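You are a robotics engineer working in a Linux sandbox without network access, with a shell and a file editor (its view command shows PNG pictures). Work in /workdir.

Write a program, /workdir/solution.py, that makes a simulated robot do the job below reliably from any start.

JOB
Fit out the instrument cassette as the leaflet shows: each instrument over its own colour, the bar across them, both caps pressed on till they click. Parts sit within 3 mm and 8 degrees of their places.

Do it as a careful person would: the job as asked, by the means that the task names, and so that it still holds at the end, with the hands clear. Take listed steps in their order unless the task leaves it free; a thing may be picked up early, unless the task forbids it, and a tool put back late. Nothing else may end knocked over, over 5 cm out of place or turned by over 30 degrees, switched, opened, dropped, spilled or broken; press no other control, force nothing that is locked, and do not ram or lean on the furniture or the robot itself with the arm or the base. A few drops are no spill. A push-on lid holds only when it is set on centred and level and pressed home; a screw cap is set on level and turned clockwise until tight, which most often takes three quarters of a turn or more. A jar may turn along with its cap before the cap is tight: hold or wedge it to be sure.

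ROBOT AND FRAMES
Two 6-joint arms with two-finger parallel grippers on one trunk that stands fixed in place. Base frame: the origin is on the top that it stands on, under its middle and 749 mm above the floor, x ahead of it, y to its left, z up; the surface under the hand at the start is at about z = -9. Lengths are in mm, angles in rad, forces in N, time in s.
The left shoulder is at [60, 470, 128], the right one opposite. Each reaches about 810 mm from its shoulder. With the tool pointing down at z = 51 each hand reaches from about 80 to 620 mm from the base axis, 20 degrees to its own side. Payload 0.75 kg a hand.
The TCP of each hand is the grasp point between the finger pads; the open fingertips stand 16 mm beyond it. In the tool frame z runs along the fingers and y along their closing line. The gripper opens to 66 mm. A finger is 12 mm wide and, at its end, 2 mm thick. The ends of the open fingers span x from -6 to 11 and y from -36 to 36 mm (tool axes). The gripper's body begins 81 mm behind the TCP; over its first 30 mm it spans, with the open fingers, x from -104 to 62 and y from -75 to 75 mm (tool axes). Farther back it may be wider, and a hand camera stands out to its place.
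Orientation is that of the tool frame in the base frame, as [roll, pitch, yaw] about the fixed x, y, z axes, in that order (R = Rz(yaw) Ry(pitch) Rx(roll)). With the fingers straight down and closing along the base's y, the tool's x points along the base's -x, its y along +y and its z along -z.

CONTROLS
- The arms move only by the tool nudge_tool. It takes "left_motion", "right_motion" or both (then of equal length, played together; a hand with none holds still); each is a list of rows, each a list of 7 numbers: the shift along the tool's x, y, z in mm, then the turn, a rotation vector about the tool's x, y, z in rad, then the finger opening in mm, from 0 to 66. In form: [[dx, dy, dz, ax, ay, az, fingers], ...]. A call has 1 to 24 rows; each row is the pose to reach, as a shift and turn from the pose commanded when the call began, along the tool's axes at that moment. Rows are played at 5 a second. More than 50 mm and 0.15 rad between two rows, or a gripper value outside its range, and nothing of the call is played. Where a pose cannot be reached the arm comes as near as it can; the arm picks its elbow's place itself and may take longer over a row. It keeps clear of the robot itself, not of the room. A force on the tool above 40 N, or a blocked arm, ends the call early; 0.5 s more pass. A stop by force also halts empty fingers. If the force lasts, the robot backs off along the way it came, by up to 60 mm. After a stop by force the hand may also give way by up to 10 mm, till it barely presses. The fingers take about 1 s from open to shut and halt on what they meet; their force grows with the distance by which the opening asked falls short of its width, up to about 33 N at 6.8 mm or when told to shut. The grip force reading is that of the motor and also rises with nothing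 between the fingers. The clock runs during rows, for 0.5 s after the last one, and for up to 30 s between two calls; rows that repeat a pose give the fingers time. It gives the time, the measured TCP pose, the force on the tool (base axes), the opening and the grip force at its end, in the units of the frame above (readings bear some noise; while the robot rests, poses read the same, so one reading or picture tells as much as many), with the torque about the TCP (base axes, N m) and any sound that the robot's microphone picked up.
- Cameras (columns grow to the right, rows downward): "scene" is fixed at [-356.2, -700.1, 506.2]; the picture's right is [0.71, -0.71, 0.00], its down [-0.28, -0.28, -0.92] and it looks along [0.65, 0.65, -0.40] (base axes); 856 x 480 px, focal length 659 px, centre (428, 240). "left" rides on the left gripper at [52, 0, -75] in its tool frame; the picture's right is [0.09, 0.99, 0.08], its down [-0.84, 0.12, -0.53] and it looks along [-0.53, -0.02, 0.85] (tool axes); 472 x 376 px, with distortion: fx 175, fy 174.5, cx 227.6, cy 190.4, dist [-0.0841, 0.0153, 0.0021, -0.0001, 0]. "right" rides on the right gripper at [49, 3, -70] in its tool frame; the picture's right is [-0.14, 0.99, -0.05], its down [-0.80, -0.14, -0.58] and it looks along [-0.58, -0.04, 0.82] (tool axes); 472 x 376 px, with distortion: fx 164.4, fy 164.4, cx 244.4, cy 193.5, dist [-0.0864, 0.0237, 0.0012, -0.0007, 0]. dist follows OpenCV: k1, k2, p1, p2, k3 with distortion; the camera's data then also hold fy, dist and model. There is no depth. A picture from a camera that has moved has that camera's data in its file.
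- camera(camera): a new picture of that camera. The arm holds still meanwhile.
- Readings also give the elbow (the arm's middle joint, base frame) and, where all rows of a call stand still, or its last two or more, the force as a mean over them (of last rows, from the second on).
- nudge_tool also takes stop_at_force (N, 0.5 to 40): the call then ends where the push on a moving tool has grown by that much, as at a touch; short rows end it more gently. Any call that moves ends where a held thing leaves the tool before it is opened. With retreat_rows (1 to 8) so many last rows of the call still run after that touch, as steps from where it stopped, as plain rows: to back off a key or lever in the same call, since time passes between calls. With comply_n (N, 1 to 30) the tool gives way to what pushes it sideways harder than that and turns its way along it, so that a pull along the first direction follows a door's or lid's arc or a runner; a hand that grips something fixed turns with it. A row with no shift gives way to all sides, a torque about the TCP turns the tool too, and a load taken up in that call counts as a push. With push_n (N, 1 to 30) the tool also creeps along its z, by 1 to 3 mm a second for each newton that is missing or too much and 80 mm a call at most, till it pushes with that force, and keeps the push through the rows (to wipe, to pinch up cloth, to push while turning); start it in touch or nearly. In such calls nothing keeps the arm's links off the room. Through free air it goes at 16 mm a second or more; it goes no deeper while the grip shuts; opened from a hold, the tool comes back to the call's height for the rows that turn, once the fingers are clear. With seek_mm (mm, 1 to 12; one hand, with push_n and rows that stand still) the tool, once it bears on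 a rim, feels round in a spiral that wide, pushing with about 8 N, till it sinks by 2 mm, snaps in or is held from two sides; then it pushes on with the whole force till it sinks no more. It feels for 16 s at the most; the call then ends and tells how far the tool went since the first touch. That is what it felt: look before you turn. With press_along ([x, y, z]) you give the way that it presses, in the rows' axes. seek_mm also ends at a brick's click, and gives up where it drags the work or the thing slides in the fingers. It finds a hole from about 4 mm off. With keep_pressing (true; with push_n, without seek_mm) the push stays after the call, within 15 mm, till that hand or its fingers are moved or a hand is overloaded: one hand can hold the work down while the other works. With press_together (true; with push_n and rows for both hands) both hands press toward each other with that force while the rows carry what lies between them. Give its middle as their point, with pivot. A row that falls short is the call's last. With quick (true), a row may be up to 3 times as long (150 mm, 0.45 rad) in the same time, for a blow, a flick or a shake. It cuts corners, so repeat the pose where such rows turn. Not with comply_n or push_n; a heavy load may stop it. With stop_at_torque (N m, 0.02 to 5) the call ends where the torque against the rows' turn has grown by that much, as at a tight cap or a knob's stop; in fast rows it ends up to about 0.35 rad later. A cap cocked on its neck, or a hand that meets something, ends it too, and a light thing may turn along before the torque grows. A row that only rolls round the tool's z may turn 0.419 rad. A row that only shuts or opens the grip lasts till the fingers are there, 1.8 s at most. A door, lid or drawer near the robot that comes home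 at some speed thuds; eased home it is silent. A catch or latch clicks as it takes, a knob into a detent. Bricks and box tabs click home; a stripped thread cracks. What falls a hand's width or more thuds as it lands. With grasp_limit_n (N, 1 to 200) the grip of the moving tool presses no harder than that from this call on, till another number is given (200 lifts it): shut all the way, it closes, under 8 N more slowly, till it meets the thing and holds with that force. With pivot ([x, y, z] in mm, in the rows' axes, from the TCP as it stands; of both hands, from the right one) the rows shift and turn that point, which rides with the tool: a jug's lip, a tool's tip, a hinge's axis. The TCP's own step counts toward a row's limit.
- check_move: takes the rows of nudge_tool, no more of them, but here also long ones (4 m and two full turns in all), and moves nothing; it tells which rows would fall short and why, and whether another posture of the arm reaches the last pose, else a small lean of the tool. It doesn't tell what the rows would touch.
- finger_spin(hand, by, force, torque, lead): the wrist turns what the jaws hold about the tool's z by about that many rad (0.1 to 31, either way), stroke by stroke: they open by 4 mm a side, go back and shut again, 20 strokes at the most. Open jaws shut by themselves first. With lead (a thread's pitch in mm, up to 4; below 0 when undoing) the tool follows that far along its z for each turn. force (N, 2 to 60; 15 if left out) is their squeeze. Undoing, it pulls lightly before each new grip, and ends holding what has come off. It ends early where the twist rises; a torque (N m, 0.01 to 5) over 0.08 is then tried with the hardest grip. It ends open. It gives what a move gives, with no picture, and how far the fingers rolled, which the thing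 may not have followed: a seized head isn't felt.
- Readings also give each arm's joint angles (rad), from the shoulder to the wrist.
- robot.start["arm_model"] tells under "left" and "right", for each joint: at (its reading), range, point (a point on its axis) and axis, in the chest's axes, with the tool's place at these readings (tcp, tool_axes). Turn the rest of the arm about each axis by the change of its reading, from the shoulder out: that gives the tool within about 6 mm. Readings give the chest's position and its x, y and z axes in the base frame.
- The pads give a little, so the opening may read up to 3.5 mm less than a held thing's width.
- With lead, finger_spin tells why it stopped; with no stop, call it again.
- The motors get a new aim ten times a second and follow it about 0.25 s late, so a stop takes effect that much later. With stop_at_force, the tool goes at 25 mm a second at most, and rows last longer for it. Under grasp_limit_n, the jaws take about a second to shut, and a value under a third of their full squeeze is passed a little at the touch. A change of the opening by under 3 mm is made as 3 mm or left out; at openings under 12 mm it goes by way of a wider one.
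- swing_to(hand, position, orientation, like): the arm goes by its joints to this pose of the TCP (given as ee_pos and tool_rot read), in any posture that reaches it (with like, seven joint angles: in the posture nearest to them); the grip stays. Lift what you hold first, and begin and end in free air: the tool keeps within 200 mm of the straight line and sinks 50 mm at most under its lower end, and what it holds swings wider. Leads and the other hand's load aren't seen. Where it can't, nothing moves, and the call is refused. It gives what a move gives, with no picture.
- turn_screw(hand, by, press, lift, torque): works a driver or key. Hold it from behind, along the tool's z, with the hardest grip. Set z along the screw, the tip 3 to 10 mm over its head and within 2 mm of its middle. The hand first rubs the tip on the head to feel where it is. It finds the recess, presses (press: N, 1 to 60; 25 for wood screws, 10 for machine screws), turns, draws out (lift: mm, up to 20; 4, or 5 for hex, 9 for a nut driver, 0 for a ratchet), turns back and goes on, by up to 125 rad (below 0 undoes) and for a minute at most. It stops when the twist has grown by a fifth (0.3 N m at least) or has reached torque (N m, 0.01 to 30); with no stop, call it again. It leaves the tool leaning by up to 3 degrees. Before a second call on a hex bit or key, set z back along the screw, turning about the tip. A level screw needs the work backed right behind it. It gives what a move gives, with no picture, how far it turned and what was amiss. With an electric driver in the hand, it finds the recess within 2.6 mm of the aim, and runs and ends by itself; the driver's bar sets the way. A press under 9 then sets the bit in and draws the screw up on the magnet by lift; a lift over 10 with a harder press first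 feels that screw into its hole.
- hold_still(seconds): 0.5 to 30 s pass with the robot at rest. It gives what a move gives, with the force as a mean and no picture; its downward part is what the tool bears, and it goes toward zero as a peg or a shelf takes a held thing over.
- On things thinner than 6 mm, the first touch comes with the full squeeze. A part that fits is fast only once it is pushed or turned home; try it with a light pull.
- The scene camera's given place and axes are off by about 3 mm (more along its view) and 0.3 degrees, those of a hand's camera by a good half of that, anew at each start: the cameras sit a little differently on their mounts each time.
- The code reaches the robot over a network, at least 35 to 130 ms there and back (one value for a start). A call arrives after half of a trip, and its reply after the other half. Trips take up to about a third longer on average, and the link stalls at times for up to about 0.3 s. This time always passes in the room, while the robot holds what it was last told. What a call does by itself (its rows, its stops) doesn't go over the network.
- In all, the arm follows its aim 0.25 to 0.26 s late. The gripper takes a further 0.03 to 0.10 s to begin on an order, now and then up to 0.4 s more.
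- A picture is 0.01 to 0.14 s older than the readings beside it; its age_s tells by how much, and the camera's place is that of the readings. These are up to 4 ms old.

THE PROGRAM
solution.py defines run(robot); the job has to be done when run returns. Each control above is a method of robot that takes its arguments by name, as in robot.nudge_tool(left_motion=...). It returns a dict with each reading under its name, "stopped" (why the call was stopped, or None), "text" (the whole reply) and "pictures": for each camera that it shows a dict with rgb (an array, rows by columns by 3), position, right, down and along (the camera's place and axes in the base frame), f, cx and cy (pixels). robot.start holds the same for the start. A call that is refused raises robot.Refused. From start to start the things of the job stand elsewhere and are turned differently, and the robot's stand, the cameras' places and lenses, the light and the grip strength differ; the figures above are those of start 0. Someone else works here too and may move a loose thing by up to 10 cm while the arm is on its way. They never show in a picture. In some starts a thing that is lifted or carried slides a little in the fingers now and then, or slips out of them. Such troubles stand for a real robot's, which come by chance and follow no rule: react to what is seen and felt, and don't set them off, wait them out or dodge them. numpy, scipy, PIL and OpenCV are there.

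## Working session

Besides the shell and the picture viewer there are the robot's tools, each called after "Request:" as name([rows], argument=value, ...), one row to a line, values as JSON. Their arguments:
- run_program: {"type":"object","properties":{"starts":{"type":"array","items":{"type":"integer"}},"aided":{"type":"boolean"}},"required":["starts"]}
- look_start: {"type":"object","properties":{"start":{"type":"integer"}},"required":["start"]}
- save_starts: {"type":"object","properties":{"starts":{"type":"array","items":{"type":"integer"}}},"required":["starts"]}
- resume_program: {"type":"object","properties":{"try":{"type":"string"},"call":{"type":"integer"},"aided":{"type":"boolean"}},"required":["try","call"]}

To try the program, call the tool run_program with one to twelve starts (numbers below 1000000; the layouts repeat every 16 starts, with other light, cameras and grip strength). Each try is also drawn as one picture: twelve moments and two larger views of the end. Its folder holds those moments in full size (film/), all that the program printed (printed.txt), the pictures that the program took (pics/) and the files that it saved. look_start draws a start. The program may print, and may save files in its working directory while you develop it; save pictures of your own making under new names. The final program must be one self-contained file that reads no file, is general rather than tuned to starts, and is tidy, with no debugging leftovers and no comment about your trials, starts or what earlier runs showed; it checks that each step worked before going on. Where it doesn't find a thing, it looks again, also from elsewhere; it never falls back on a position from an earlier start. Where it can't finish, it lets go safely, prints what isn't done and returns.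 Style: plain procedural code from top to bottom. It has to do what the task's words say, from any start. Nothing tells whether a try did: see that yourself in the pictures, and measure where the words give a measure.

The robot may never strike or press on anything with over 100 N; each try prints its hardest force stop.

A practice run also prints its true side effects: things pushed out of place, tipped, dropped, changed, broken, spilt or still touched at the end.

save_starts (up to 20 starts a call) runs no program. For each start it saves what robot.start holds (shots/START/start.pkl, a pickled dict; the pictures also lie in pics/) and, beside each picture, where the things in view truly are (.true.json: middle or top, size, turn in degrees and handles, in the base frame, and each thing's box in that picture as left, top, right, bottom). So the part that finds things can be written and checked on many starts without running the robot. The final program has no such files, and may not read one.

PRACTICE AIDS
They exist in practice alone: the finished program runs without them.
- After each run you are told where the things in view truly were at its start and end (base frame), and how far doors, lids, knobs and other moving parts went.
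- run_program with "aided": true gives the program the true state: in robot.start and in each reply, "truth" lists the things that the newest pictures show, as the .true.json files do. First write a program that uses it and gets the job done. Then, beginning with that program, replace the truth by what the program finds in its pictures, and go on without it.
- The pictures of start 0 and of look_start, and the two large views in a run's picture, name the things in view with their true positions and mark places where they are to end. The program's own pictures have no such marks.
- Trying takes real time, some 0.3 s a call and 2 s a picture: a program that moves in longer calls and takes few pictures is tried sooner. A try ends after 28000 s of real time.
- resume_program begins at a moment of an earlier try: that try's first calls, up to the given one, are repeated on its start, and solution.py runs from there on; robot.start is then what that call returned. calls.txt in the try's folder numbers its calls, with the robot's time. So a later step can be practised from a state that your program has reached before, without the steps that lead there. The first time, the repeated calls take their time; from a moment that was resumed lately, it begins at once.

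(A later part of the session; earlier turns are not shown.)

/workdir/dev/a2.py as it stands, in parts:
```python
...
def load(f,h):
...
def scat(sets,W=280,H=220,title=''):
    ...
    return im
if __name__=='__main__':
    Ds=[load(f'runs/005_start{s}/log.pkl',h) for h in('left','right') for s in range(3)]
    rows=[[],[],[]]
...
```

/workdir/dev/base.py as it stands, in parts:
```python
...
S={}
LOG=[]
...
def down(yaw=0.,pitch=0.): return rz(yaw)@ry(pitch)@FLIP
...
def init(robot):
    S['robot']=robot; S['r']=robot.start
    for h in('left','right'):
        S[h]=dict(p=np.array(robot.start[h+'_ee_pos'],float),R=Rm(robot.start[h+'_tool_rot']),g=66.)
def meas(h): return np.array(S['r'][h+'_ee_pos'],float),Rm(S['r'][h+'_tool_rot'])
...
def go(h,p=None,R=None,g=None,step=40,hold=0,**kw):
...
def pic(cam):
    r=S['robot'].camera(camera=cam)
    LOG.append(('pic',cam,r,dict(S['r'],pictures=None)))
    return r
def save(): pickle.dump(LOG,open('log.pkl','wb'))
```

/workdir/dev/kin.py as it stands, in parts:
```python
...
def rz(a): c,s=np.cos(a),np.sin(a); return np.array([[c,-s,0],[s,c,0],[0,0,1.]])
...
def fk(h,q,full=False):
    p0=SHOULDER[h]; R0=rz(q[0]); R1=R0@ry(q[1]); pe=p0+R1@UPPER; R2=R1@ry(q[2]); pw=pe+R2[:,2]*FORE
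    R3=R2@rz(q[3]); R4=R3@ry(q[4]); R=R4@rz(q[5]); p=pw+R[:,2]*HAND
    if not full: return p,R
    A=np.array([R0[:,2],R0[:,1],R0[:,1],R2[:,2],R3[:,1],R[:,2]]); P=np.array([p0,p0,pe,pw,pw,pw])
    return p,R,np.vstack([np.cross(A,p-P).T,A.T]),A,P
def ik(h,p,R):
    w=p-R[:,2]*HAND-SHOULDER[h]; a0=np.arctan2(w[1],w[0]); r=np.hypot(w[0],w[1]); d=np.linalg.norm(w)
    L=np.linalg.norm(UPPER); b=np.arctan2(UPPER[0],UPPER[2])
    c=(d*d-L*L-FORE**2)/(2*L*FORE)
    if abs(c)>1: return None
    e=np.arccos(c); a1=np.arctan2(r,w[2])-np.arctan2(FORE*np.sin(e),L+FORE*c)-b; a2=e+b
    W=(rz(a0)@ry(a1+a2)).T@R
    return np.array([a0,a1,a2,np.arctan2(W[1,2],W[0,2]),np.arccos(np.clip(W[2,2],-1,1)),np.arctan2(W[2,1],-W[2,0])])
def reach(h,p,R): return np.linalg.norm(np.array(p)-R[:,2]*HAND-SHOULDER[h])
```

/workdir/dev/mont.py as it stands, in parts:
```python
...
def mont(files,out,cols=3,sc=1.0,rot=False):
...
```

View /workdir/v/a.png

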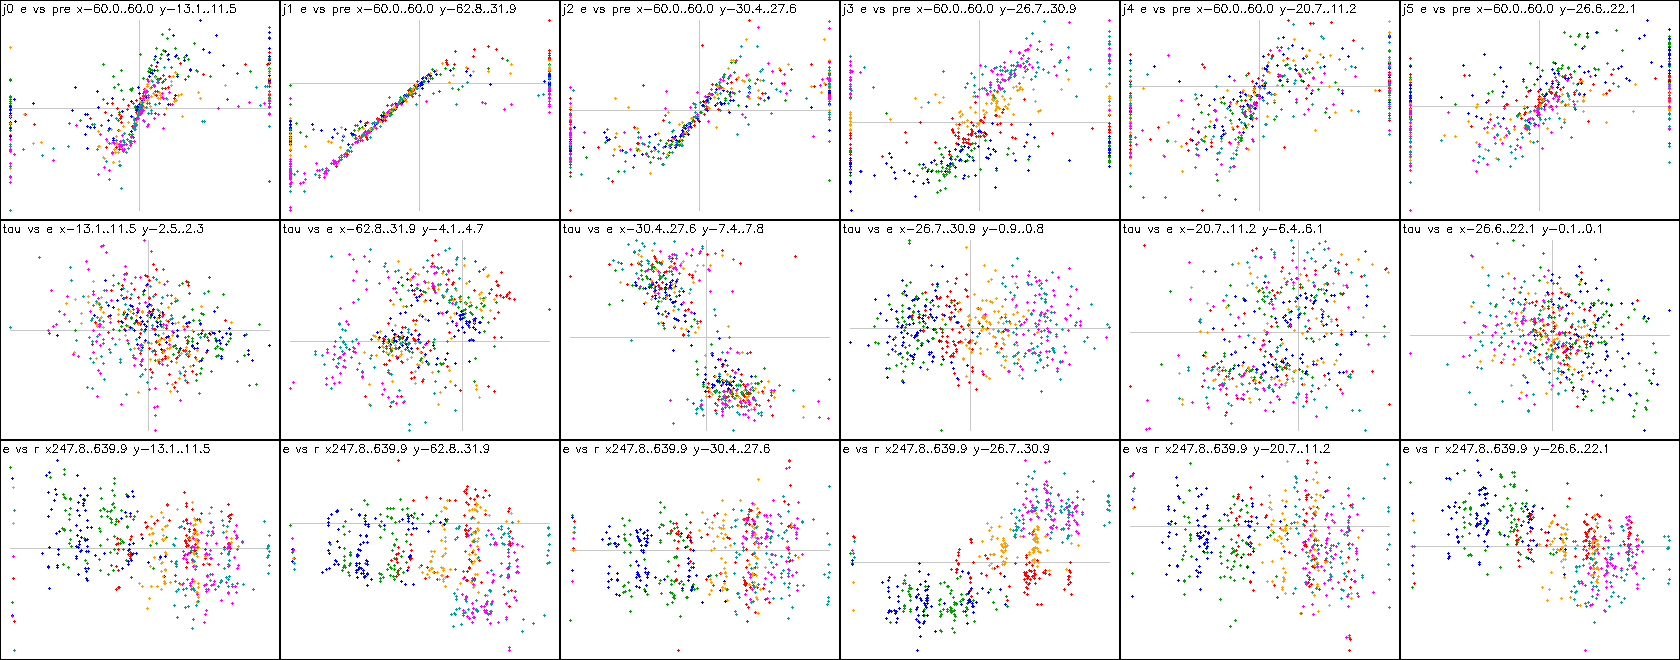

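```bash
cd /workdir; cat >> dev/base.py <<'EOF'
def sync(h,p=None,R=None):
    mp,mR=meas(h); p=mp if p is None else np.array(p,float); R=mR if R is None else R
    r=S['robot'].swing_to(hand=h,position=[float(x) for x in p],orientation=[float(x) for x in Rot.from_matrix(R).as_euler('xyz')],like=S['r'][h+'_joint angles'])
    S['r']=r; S[h].update(p=p,R=R); LOG.append(('move',h,p,R,{k:v for k,v in r.items() if k!='pictures'}))
def mark(s): LOG.append(('mark',s))
EOF
cat dev/kin.py dev/base.py > solution.py; cat >> solution.py <<'EOF'
def run(robot):
    init(robot)
    sync('left',[330,200,220],down()); sync('right',[300,-300,220],down())
    h='right'
    for name,p in (('near',[300,-400,100]),('far',[330,0,100])):
        go(h,p,down()); q0=ik(h,np.array(p,float),down())
        mark(name)
        amp=np.array([12,45,22,16,16,20])/1000
        for s in list(np.linspace(0,1,13))+list(np.linspace(1,-1.3,29))+list(np.linspace(-1.3,0.6,24)):
            go(h,*fk(h,q0+amp*s))
        mark('end')
    for name,p in (('push',[240,-30,40]),):
        go(h,[240,-30,100],down(),g=0); go(h,p,hold=3); pic(h)
        mark(name)
        for z in list(np.arange(30,-20,-4))+list(np.arange(-20,-80,-10)):
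            r=go(h,[240,-30,z])
            if z in(10,-2,-18,-40,-70): pic(h)
            if r['stopped']: break
        for z in np.arange(S[h]['p'][2],70,10): go(h,[240,-30,z])
        mark('end')
    go(h,[240,-30,120],down(),g=66)
    def around(h,c,yaws,z=45,tilt=0):
        for y in yaws:
            R=down(y,tilt); p=np.array([c[0],c[1],z])-down(y)[:,0]*30
            if abs(ik(h,p,R)[5])<2.9: go(h,p+[0,0,30],R); go(h,p,R,hold=2); pic(h); go(h,p+[0,0,50])
    around(h,[184,-121],[1.41,-0.16,0.7],50)
    around(h,[343,-212],[-0.78,0.78,2.35],75)
    around(h,[420,-224],[-0.6,0.95],70)
    around(h,[355,-308],[-0.1,1.47],60)
    around(h,[258,-298],[-0.1,1.47],50)
    go(h,[300,-400,220],down())
    h='left'
    around(h,[464,255],[0,-1.57,0.8],45)
    for y in (223,303,385,444):
        around(h,[313-(y-203)*0.07+70,y],[-1.57],45)
    for y in (223,303,385,444):
        around(h,[313-(y-203)*0.07-70,y],[-1.57],45)
    go(h,[330,330,120],down(0,0)); pic(h)
    go(h,[300,400,220],down())
    h='right'
    for p,R in (([440,-60,150],down(0,-1.0)),([505,-50,150],down(0,-1.3)),([540,-50,150],down(0,-1.5)),([540,20,150],down(0,-1.5)),([560,20,280],down(0,-1.5)),([560,-50,280],down(0,-1.5))):
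        if reach(h,p,R)<595: go(h,p,R,hold=2); pic(h)
    save()
EOF
```

```text
(no output)
```

Request:
run_program(starts=[0], aided=true)

```text
start 0: the program ran to its end; ended at 250 s after 267 calls; force stops 1, the hardest at 49 N; side effects: none; picture: runs/006_start0/film.png
truly, at the start (base frame, mm): instrument comb middle [418.0, -399.0, 1.0], turned 33.0 degrees; instrument comb middle [184.0, -121.0, 1.0], turned -99.0 degrees; red mirror middle [300.0, 365.0, 10.0], turned -86.0 degrees; orange probe middle [295.0, 444.0, 10.0], turned -86.0 degrees; yellow explorer middle [313.0, 203.0, 10.0], turned 94.0 degrees; green scaler middle [298.0, 404.0, 10.0], turned -86.0 degrees; blue plugger middle [303.0, 324.0, 10.0], turned -86.0 degrees; purple burnisher middle [309.0, 243.0, 10.0], turned 94.0 degrees; black excavator middle [307.0, 283.0, 10.0], turned -86.0 degrees; dappen pot middle [387.0, -271.0, 8.0], turned 80.0 degrees; bur holder middle [343.0, -212.0, 12.0], turned -45.0 degrees; pellet dispenser middle [420.0, -224.0, 8.0], turned -36.0 degrees; hold-down bar middle [258.0, -298.0, -3.0], turned -6.0 degrees; bar cap middle [559.0, 464.0, -1.0], turned -169.0 degrees; bar cap middle [464.0, 255.0, -1.0], turned 51.0 degrees; instrument cassette middle [374.0, 22.0, 15.0], turned -91.0 degrees
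truly, at the end (base frame, mm): instrument comb middle [418.0, -399.0, 1.0], turned 33.0 degrees; instrument comb middle [184.0, -121.0, 1.0], turned -99.0 degrees; red mirror middle [300.0, 365.0, 10.0], turned -86.0 degrees; orange probe middle [295.0, 444.0, 10.0], turned -86.0 degrees; yellow explorer middle [313.0, 203.0, 10.0], turned 94.0 degrees; green scaler middle [298.0, 404.0, 10.0], turned -86.0 degrees; blue plugger middle [303.0, 324.0, 10.0], turned -86.0 degrees; purple burnisher middle [309.0, 243.0, 10.0], turned 94.0 degrees; black excavator middle [307.0, 283.0, 10.0], turned -86.0 degrees; dappen pot middle [387.0, -271.0, 8.0], turned 80.0 degrees; bur holder middle [343.0, -212.0, 12.0], turned -45.0 degrees; hold-down bar middle [258.0, -298.0, -3.0], turned -6.0 degrees; bar cap middle [559.0, 464.0, -1.0], turned -169.0 degrees; bar cap middle [464.0, 255.0, -1.0], turned 51.0 degrees; cassette leaflet middle [594.0, -12.0, 122.0], turned -96.0 degrees; instrument rest middle [303.0, 324.0, 3.0], turned -86.0 degrees
stopped in row 1 (right hand): the force on the tool passed its limit at 49 N (the readings are from after the stop); the commanded pose is now the measured one []
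```

```bash
cd /workdir; cat > dev/a3.py <<'EOF'
import sys; sys.path.insert(0,'dev')
from a2 import *
L=pickle.load(open('runs/006_start0/log.pkl','rb'))
seg={};cur=None
for e in L:
    if e[0]=='mark': cur=e[1]; continue
    if e[0]=='move' and cur and cur!='end':
        _,h,p,R,r=e; m=np.array(r[h+'_ee_pos'])
        qc=ik(h,p,R); q=ik(h,m,Rot.from_euler('xyz',r[h+'_tool_rot']).as_matrix())
        seg.setdefault(cur,[]).append((qc,q,np.r_[r[h+'_force'],r[h+'_moment']],np.r_[p,m]))
rows=[]
for n in('near','far'):
    D=np.array(seg[n]); rows.append(np.hstack([scat([((D[a:b,0,j]-D[0,0,j])*1000,(D[a:b,1,j]-D[0,0,j])*1000) for a,b in((0,13),(13,42),(42,99))],title='j%d'%j,H=280) for j in range(6)]))
cv2.imwrite('v/b.png',np.vstack(rows))
np.set_printoptions(precision=1)
for d in seg['push']: print(d[3][2],d[3][3:],(d[0]-d[1])*1000,d[2])
EOF
python3 dev/a3.py; ls runs/006_start0/pics/*.png | xargs -n1 basename | tr '\n' ' '
```

```text
30.0 [239.  -32.   26.7] [ 1.3 -3.3 -6.4 -4.4  0.9  4.8] [ 1.9  3.2  6.3 -0.3  0.2  0. ]
26.0 [239.4 -31.4  23. ] [ 1.  -4.1 -3.9 -2.8  0.9  3.8] [ 1.8  3.7  5.4 -0.3  0.2 -0. ]
22.0 [239.1 -31.7  19.4] [ 1.3 -3.4 -3.6 -4.4 -1.7  4.8] [ 1.2  1.3  5.1 -0.3  0.2 -0. ]
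18.0 [239.  -31.5  15.6] [ 1.2 -2.5 -4.5 -5.3  0.1  5.2] [ 2.3  3.7  4.9 -0.3  0.2  0. ]
14.0 [239.5 -31.1  11.5] [ 1.  -4.5 -1.3 -2.8 -1.2  3.9] [ 2.2  3.6  5.8 -0.3  0.2  0. ]
10.0 [239.3 -31.3   7.8] [ 1.3 -4.4 -0.5 -4.5 -3.9  5. ] [ 1.2  1.2  6.4 -0.3  0.2  0. ]
6.0 [239.3 -31.3   7.7] [  0.7   2.9   1.2  -2.8 -11.2   3.7] [ 4.   7.8 15.4 -0.4  0.4 -0. ]
2.0 [239.3 -31.3   7.7] [  0.7   9.4   4.6  -2.8 -21.1   3.7] [ 1.4  0.  20.8 -0.4  0.4  0.1]
-2.0 [239.3 -31.3   7.7] [  1.4  18.3   3.9  -4.6 -25.5   5.1] [-0.3 -2.1 26.6 -0.7  0.6  0. ]
-6.0 [239.3 -31.3   7.7] [  1.1  25.8   5.6  -3.9 -33.4   4.6] [-0.7 -3.3 30.7 -0.8  0.6  0. ]
-10.0 [239.3 -31.4   7.7] [  1.2  34.3   5.4  -3.8 -39.4   6.6] [-1.9 -7.3 36.6 -0.8  0.6  0.1]
-14.0 [239.2 -31.9   7.9] [  0.9  44.7   2.8  -2.6 -44.5   6.8] [-3.8 -8.6 -1.1  0.2 -0.1  0.1]
7.900000000000034 [239.8 -30.9   9.3] [ 0.5  5.5 -4.6 -0.4 -0.   1.7] [ -5.1 -13.8  -0.6   0.3  -0.2   0.1]
17.900000000000006 [239.  -32.6  12.1] [ 0.2 -9.9 -4.1 -0.1 -1.3  0.3] [-3.3 -8.3 -5.3  0.3 -0.2  0. ]
27.900000000000006 [238.5 -33.9  14.7] [  0.7 -26.1  -3.1  -1.3  -1.8   2.4] [-0.6 -2.7 -8.1  0.3 -0.2  0.1]
37.900000000000006 [238.4 -33.6  23.5] [  0.1 -28.3  -3.6  -0.8   0.    1.7] [ 0.  -1.6 -7.   0.3 -0.2  0.1]
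47.900000000000006 [238.3 -33.9  32.9] [  0.1 -27.2  -7.7  -0.8   3.    1.7] [-1.1 -1.4 -9.5  0.3 -0.2  0.1]
57.900000000000006 [238.5 -33.6  43.2] [  0.3 -26.8  -7.2  -0.8   2.1   1.8] [-0.6 -3.  -8.5  0.3 -0.2  0. ]
67.9 [238.6 -33.6  53.4] [  0.5 -25.6  -8.4  -0.8   2.1   2. ] [-1.3 -1.6 -7.7  0.3 -0.2  0. ]
000_left.png 000_right.png 000_scene.png 159_right.png 167_right.png 171_right.png 187_right.png 192_right.png 196_right.png 201_right.png 205_right.png 210_right.png 215_right.png 219_right.png 224_right.png 228_right.png 233_right.png 237_right.png 243_left.png 247_left.png 252_left.png 256_left.png 260_left.png 265_left.png 269_left.png 273_left.png 278_left.png 282_left.png 286_left.png 289_left.png 293_right.png 295_right.png 297_right.png 299_right.png 301_right.png 
```

View /workdir/v/b.png

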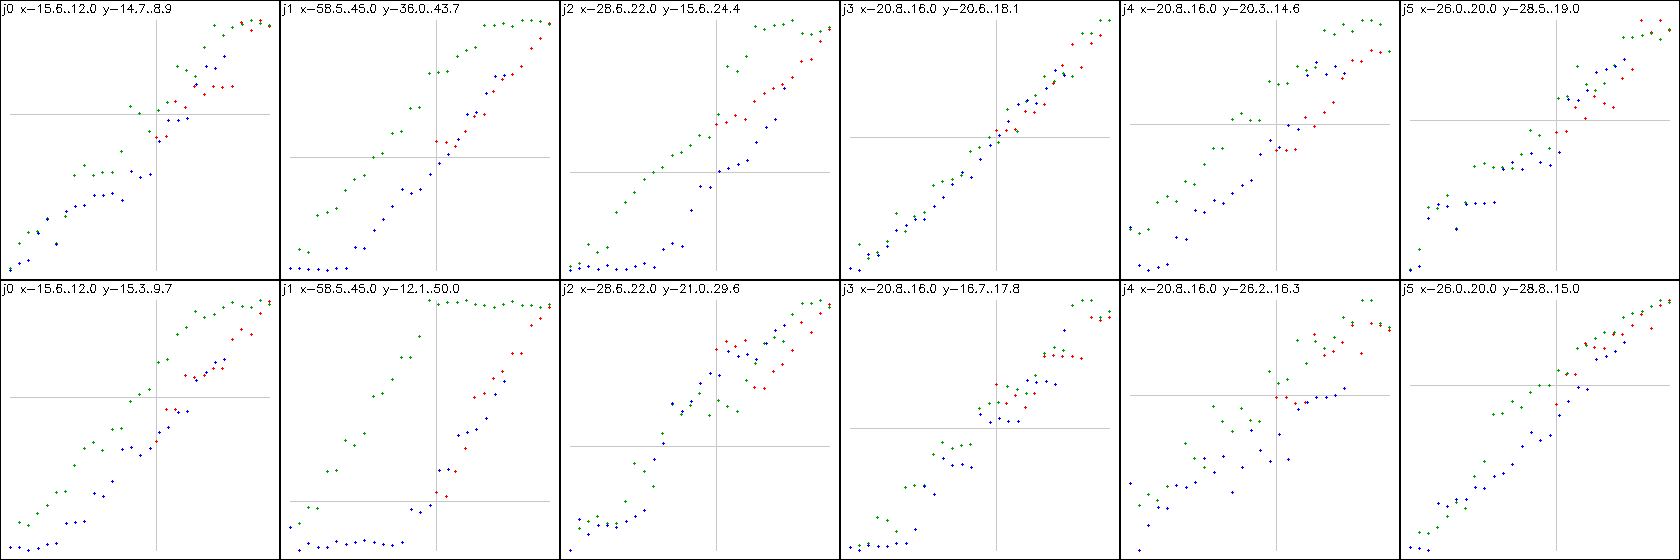

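```bash
cd /workdir; python3 dev/mont.py 6 4 1r 192 196 205 210 215 224 228 243 247 256 260 265 269 273 278 282 286 289 295 297;
```

```text
(no output)
```

View /workdir/v/a.png

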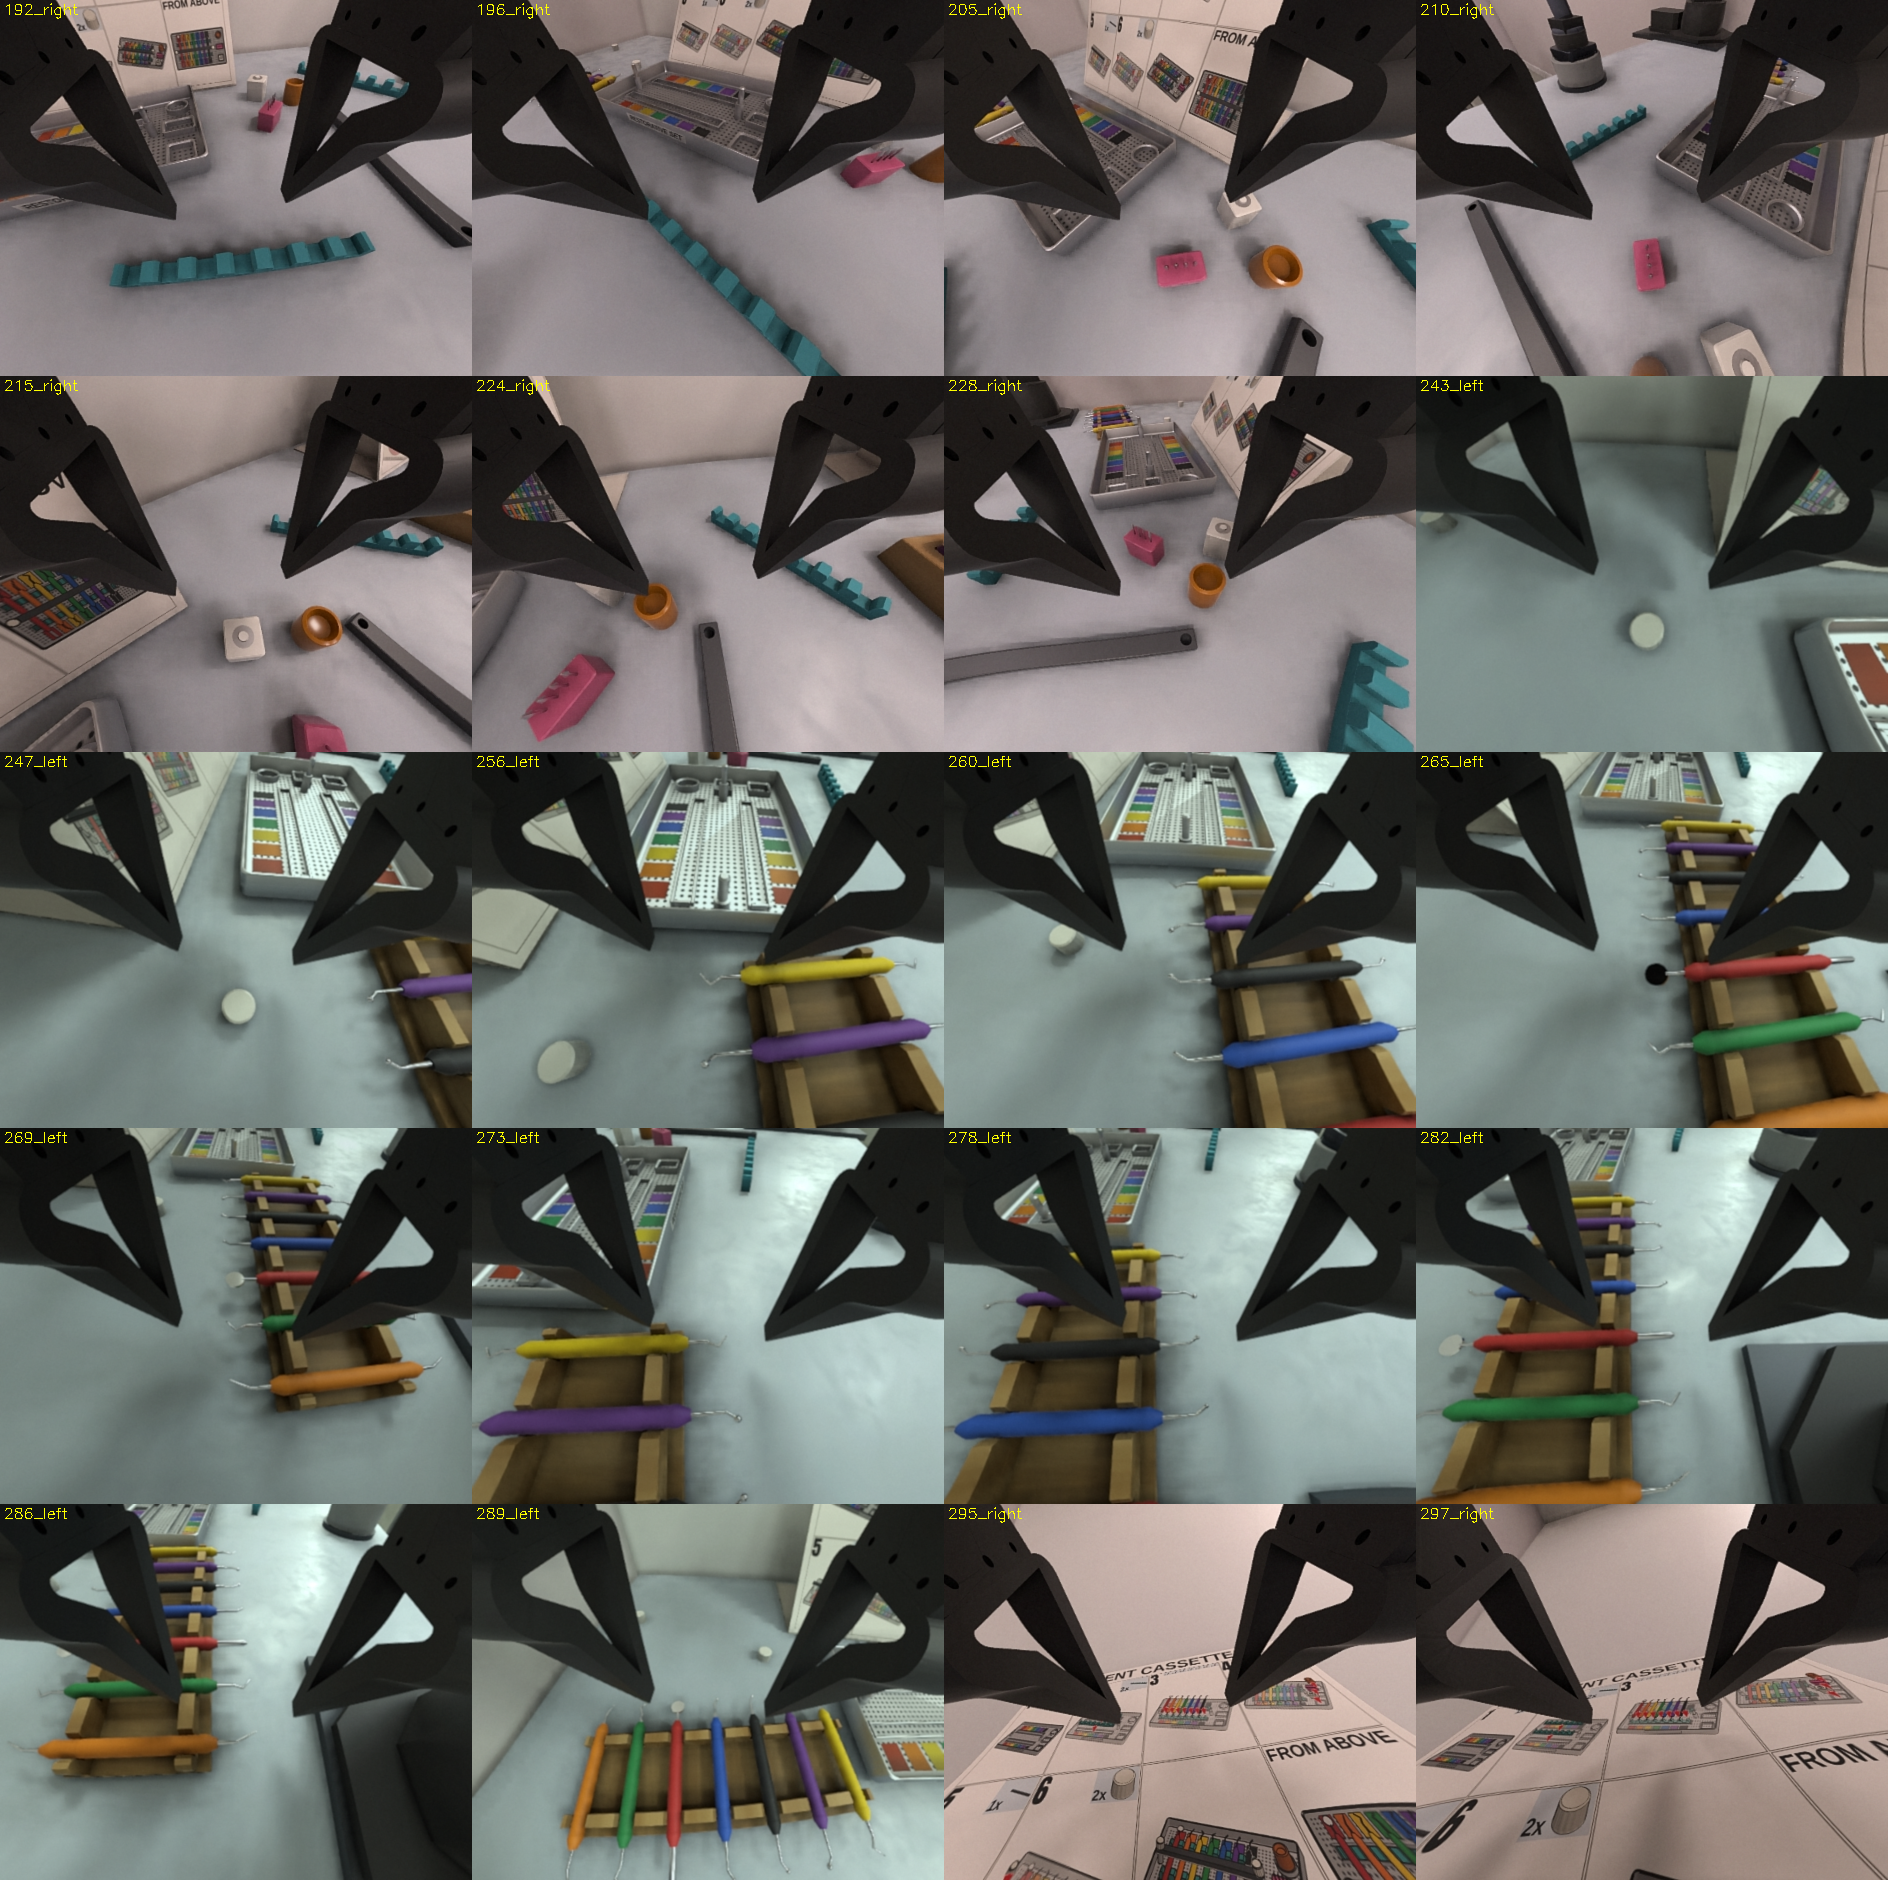

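```bash
cd /workdir; python3 -c "
import cv2,numpy as np
def crop(n,x,y,w=56,h=36,s=5):
    im=cv2.imread(f'runs/006_start0/pics/{n}.png')[::-1,::-1]
    im=np.pad(im,((60,60),(60,60),(0,0)))
    return cv2.resize(im[60+y-h//2:60+y+h//2,60+x-w//2:60+x+w//2],None,fx=s,fy=s,interpolation=cv2.INTER_CUBIC)
A=[('256_left',250,224),('256_left',256,304),('260_left',248,226),('260_left',254,304),('265_left',256,294),('269_left',250,254)]
B=[('273_left',235,214),('273_left',246,286),('278_left',235,214),('278_left',242,284),('282_left',244,272),('286_left',232,242)]
t=np.vstack([np.hstack([crop(*a) for a in A]),np.hstack([crop(*a) for a in B])])
ims=[cv2.resize(cv2.imread(f'runs/006_start0/pics/{n}_right.png')[::-1,::-1][170:,70:490-14],None,fx=2.08,fy=2.08,interpolation=cv2.INTER_CUBIC) for n in (293,299)]
b=np.hstack(ims); b=np.pad(b,((0,0),(0,t.shape[1]-b.shape[1]),(0,0)))
cv2.imwrite('v/a.png',np.vstack([t,b]))
"
```

```text
(no output)
```

View /workdir/v/a.png

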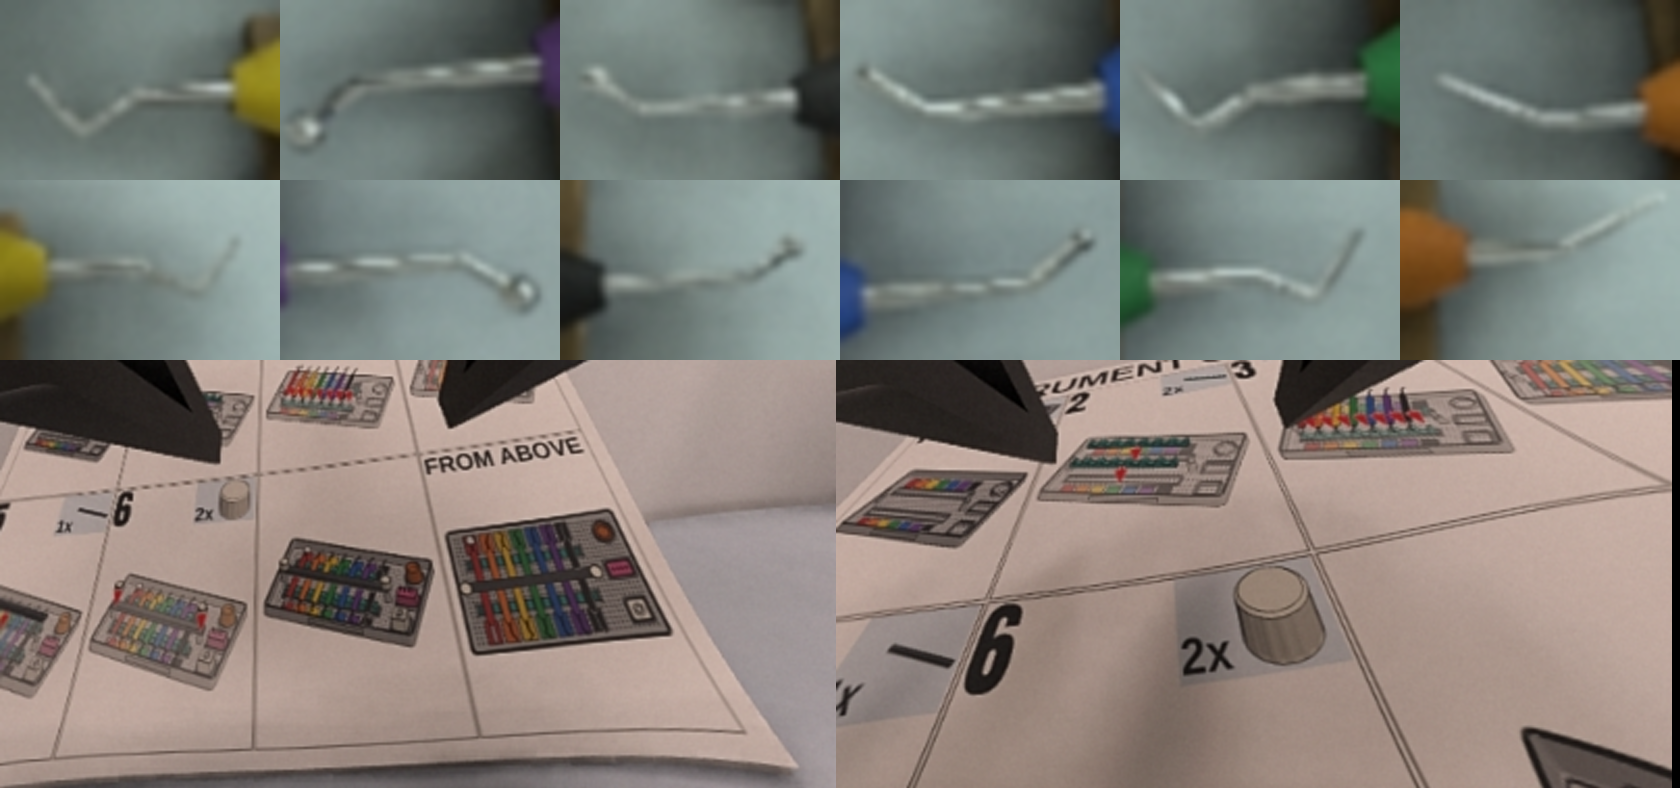

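```bash
cd /workdir; cat > dev/cam.py <<'EOF'
import sys,pickle,cv2,glob; sys.path.insert(0,'/workdir/dev')
from kin import *
from mont import mont
from scipy.optimize import least_squares
from scipy import ndimage as ndi
np.set_printoptions(precision=2,suppress=True,linewidth=170)
def rv(v): return Rot.from_rotvec(v).as_matrix()
def lg(R): return Rot.from_matrix(R).as_rotvec()
def T_(R=np.eye(3),p=(0,0,0)):
    T=np.eye(4); T[:3,:3]=R; T[:3,3]=p; return T
def ap(T,P): return np.asarray(P)@T[:3,:3].T+T[:3,3]
inv=np.linalg.inv
def camT(p):
    R=np.column_stack([p['right'],p['down'],p['along']]); u,s,vt=np.linalg.svd(R); return T_(u@vt,p['position'])
def proj(p,Pc):
    z=np.maximum(Pc[...,2],1e-3); x=Pc[...,0]/z; y=Pc[...,1]/z; r2=x*x+y*y
    k1,k2,p1,p2,k3=p.get('dist',[0]*5); bad=(r2>9)|(Pc[...,2]<5); r2=np.minimum(r2,9)
    g=1+r2*(k1+r2*(k2+r2*k3))
    u=p['f']*(x*g+2*p1*x*y+p2*(r2+2*x*x))+p['cx']; v=p.get('fy',p['f'])*(y*g+p1*(r2+2*y*y)+2*p2*x*y)+p['cy']
    return np.stack([np.where(bad,-1e4,u),np.where(bad,-1e4,v)],-1)-PIX
PIX=0.5
def rays(p,uv):
    K=np.array([[p['f'],0,p['cx']-PIX],[0,p.get('fy',p['f']),p['cy']-PIX],[0,0,1]])
    n=cv2.undistortPointsIter(np.asarray(uv,float).reshape(-1,1,2),K,np.array(p.get('dist',[0.]*5),float),None,None,(3,50,1e-9)).reshape(-1,2)
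    return np.c_[n,np.ones(len(n))]
def back(p,T,uv,z=0):
    d=rays(p,uv)@T[:3,:3].T; return T[:3,3]+d*((z-T[2,3])/d[:,2:3])
def rect(p,T,x0,x1,y0,y1,z=0,res=0.5,img=None):
    X,Y=np.meshgrid(np.arange(x0,x1,res),np.arange(y1,y0,-res))
    uv=proj(p,ap(inv(T),np.stack([X,Y,0*X+z],-1))).astype(np.float32)
    return cv2.remap(p['rgb'] if img is None else img,uv[...,0],uv[...,1],cv2.INTER_CUBIC)
def pics(run):
    L=pickle.load(open(f'/workdir/runs/{run}/log.pkl','rb')); out=[]
    for e in L:
        if e[0]=='pic':
            p=dict(e[2]['pictures'][e[1]]); p['name']=e[1]; p['read']=e[3]; p['truth']=e[2].get('truth'); out.append(p)
    return out
def show(ims,cols=2,f='a',sc=1.0): mont([np.ascontiguousarray(i[...,::-1]) for i in ims],f'/workdir/v/{f}.png',cols,sc)
EOF
cat > dev/a4.py <<'EOF'
from cam import *
P=pics('005_start0')
C=T_(rz(np.radians(-91)),[374,22,-7])
show([rect(p,inv(C)@camT(p),-170,170,-110,110,0,1.2) for p in P[1:60:2]],6)
EOF
cd dev; python3 a4.py
```

```text
(no output)
```

View /workdir/v/a.png

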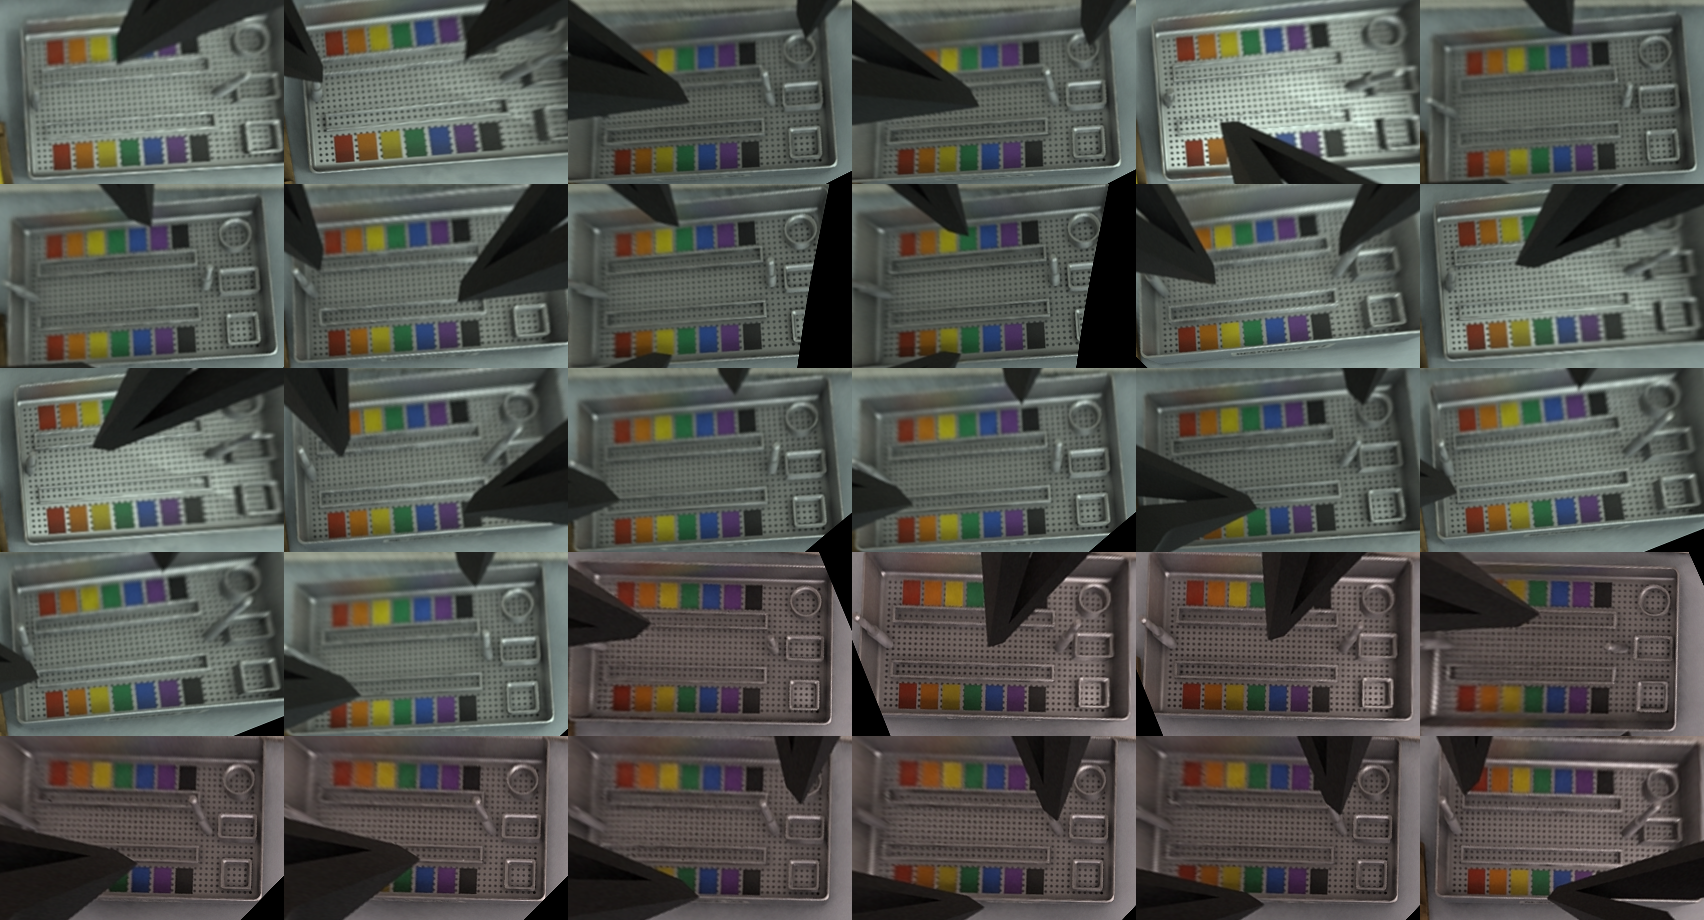

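```bash
cd /workdir/dev; cat > a5.py <<'EOF'
from cam import *
def wb(rgb):
    f=rgb.astype(np.float32); m=f.mean(2); sat=(f.max(2)-f.min(2))/(m+1)
    ok=(m>70)&(m<230)&(sat<0.3); g=np.median(f[ok]/m[ok][:,None],0); return f/g
HUE={0:(350,15),1:(20,40),2:(45,65),3:(110,160),4:(205,240),5:(262,295)}
def patches(p,T):
    hsv=cv2.cvtColor(wb(p['rgb'])/255,cv2.COLOR_RGB2HSV); X=[];U=[]
    for k,(a,b) in HUE.items():
        m=((hsv[...,0]-a)%360<(b-a)%360)&(hsv[...,1]>0.33)&(hsv[...,2]>0.15)
        n,l,st,c=cv2.connectedComponentsWithStats(m.astype(np.uint8))
        for i in range(1,n):
            if st[i,4]<30: continue
            ct=cv2.findContours((l==i).astype(np.uint8),0,1)[0][0][:,0]
            g=back(p,T,ct)[:,:2].astype(np.float32); (cx,cy),(w,h),_=cv2.minAreaRect(g)
            if 15<min(w,h)<26 and 24<max(w,h)<35 and cv2.contourArea(g)>0.8*w*h and abs(abs(cy)-60)<35 and abs(cx-(-102+24*k))<40:
                X.append([-102+24*k,60*np.sign(cy),0]); U.append(proj(p,ap(inv(T),[cx,cy,0])))
    return np.array(X),np.array(U)
def pnp(p,T,X,U,sig=0.5):
    f=lambda x:np.r_[((proj(p,ap(inv(T@T_(rv(x[:3]),x[3:])),X))-U)/sig).ravel(),x/[.2,.2,.2,30,30,30]]
    r=least_squares(f,np.zeros(6),loss='soft_l1',x_scale=[.01]*3+[1]*3); return T@T_(rv(r.x[:3]),r.x[3:]),np.median(np.abs(r.fun[:-6]))*sig
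def dots(p,T):
    res=0.4; g=rect(p,T,-140,140,-86,86,0,res,np.log(p['rgb'].astype(np.float32).mean(2)+5))
    d=cv2.GaussianBlur(g,(0,0),1.8/res)-cv2.GaussianBlur(g,(0,0),0.9/res)
    y,x=np.nonzero((d==cv2.dilate(d,np.ones((9,9))))&(d>0.02)); ok=(x>0)&(y>0)&(x<d.shape[1]-1)&(y<d.shape[0]-1); x,y=x[ok],y[ok]
    dxx=d[y,x+1]+d[y,x-1]-2*d[y,x]; dyy=d[y+1,x]+d[y-1,x]-2*d[y,x]
    ok=(dxx/dyy>0.5)&(dxx/dyy<2)
    fx=x-(d[y,x+1]-d[y,x-1])/2/dxx; fy=y-(d[y+1,x]-d[y-1,x])/2/dyy
    return np.c_[-140+fx*res,86-fy*res,0*fx][ok]
if __name__=='__main__':
    P=pics('005_start0'); C=T_(rz(np.radians(-91)),[374,22,-7]); D=[]
    for p in P[1:]:
        T=inv(C)@camT(p); X,U=patches(p,T)
        if len(X)<9: continue
        T,e=pnp(p,T,X,U); X,U=patches(p,T); T,e=pnp(p,T,X,U); D.append(dots(p,T))
    D=np.vstack(D); print(len(D)); D=D[(abs(D[:,1])<45)&(D[:,0]<60)&(D[:,0]>-120)]
    for k in (0,1):
        ps=np.arange(4,9,0.005); z=np.exp(2j*np.pi*D[:,k][None]/ps[:,None]).mean(1); i=abs(z).argmax(); print(ps[i],abs(z[i]),np.angle(z[i])/2/np.pi*ps[i])
EOF
python3 a5.py
```

```text
27534
6.244999999999952 0.8873262605512886 -1.9228538969360096
6.489999999999947 0.8346798504107245 -0.219175406494371
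```

```bash
cd /workdir/dev; cat > a6.py <<'EOF'
from a5 import *
import cam
CS={0:T_(rz(np.radians(-91)),[374,22,-7])}
out={}
for s in range(3):
    P=pics(f'005_start{s}')
    t=[t for p in P for t in p['truth'] if t['name']=='instrument cassette'][0]; print(t)
    C=T_(rz(np.radians(t['yaw'])),[*t['centre'][:2],t['foot_top_z'][0]+2]); R=[]; D=[]
    for p in P[1:]:
        T=inv(C)@camT(p); X,U=patches(p,T)
        if len(X)<6 or abs(X[:,1].sum())==60*len(X): continue
        X[:,1]*=57.7/60
        T,e=pnp(p,T,X,U); X,U=patches(p,T)
        if len(X)<6: continue
        X[:,1]*=57.7/60; T,e=pnp(p,T,X,U); p['T']=T; R.append(p); D.append(dots(p,T))
    D=np.vstack(D); D=D[(abs(D[:,1])<45)&(D[:,0]<60)&(D[:,0]>-120)]; G=[]
    for k in (0,1):
        ps=np.arange(4,9,0.005); z=np.exp(2j*np.pi*D[:,k][None]/ps[:,None]).mean(1); i=abs(z).argmax(); G.append((ps[i],np.angle(z[i])/2/np.pi*ps[i]))
    G=np.array(G); print(s,len(R),G.ravel().round(3).tolist())
    asp=[]
    for p in R:
        for it in range(3):
            d=dots(p,p['T']); X=d.copy(); X[:,:2]=np.round((d[:,:2]-G[:,1])/G[:,0])*G[:,0]+G[:,1]; ok=np.linalg.norm(X-d,axis=1)<(1.5,1,0.6)[it]
            U=proj(p,ap(inv(p['T']),d[ok])); X=X[ok]; p['T'],e=pnp(p,p['T'],X,U,0.1)
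        T=p['T']; p['X']=X;p['U']=U
        f=lambda x:((proj(p,ap(inv(T@T_(rv(x[:3]),x[3:6])),X*[1,1+x[6],1]))-U)/.1).ravel()
        asp.append((least_squares(f,np.zeros(7),loss='soft_l1',x_scale=[.01]*3+[1]*3+[.01]).x[6],e,len(X)))
    print(np.median(asp,0).round(4).tolist(),np.std(asp,0).round(4).tolist())
    out[s]=(R,C,G)
pickle.dump(out,open('cal.pkl','wb'))
EOF
python3 a6.py
```

```text
{'name': 'instrument cassette', 'centre': [374.0, 22.0, 15.0], 'size': [287.0, 178.0, 46.0], 'yaw': -91.0, 'tilt': 0, 'foot_top_z': [-9.0, 38.0]}
0 75 [6.19, -2.319, 6.27, 0.22]
[0.0063, 0.0744, 379.0] [0.0007, 0.0109, 58.5009]
{'name': 'instrument cassette', 'centre': [310.0, 95.0, 14.0], 'size': [297.0, 184.0, 48.0], 'yaw': -84.0, 'tilt': 0, 'foot_top_z': [-10.0, 38.0]}
1 60 [6.19, -2.334, 6.275, 0.227]
[0.0055, 0.0742, 424.5] [0.0006, 0.0099, 59.677]
{'name': 'instrument cassette', 'centre': [308.0, 115.0, 15.0], 'size': [277.0, 172.0, 45.0], 'yaw': -84.0, 'tilt': 0, 'foot_top_z': [-7.0, 38.0]}
2 71 [6.19, -2.301, 6.275, 0.232]
[0.0053, 0.0734, 386.0] [0.0009, 0.0131, 88.1807]
```

```bash
cd /workdir/dev; cat > a7.py <<'EOF'
from a5 import *
import cam
out=pickle.load(open('cal.pkl','rb'))
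for s,(R,C,G) in out.items():
    for p in R:
        I=np.round((p['X'][:,:2]-G[:,1])/G[:,0]); p['X'][:,:2]=I*[6.19,6.309]+[-2.32,0]
for pix in (0,0.5,1):
    cam.PIX=pix; print(pix,[np.mean([pnp(p,p['T'],p['X'],p['U'],.1)[1] for p in out[s][0][::3]]).round(4) for s in out])
cam.PIX=.5
for s in out:
    for p in out[s][0]: p['T']=pnp(p,p['T'],p['X'],p['U'],.1)[0]
pickle.dump(out,open('cal2.pkl','wb'))
A=[p for s in out for p in out[s][0] if p['T'][2,3]<215]
print(len(A))
M=np.median([rect(p,p['T'],-155,155,-100,100,0,0.2,np.clip(wb(p['rgb']),0,255).astype(np.uint8)) for p in A],0).astype(np.uint8)
np.save('mosaic.npy',M); M=np.clip(M*1.5,0,255).astype(np.uint8)
for x in range(-150,151,10): cv2.line(M,((x+155)*5,0),((x+155)*5,14 if x%50 else 30),(255,255,0)); x%50 or cv2.putText(M,str(x),((x+155)*5+2,40),0,0.5,(255,255,0))
for y in range(-90,91,10): cv2.line(M,(0,(100-y)*5),(14 if y%50 else 30,(100-y)*5),(255,255,0))
show([M])
EOF
python3 a7.py
```

```text
0 [np.float64(0.0598), np.float64(0.0569), np.float64(0.0602)]
0.5 [np.float64(0.0549), np.float64(0.0523), np.float64(0.0561)]
1 [np.float64(0.0564), np.float64(0.057), np.float64(0.0573)]
190
```

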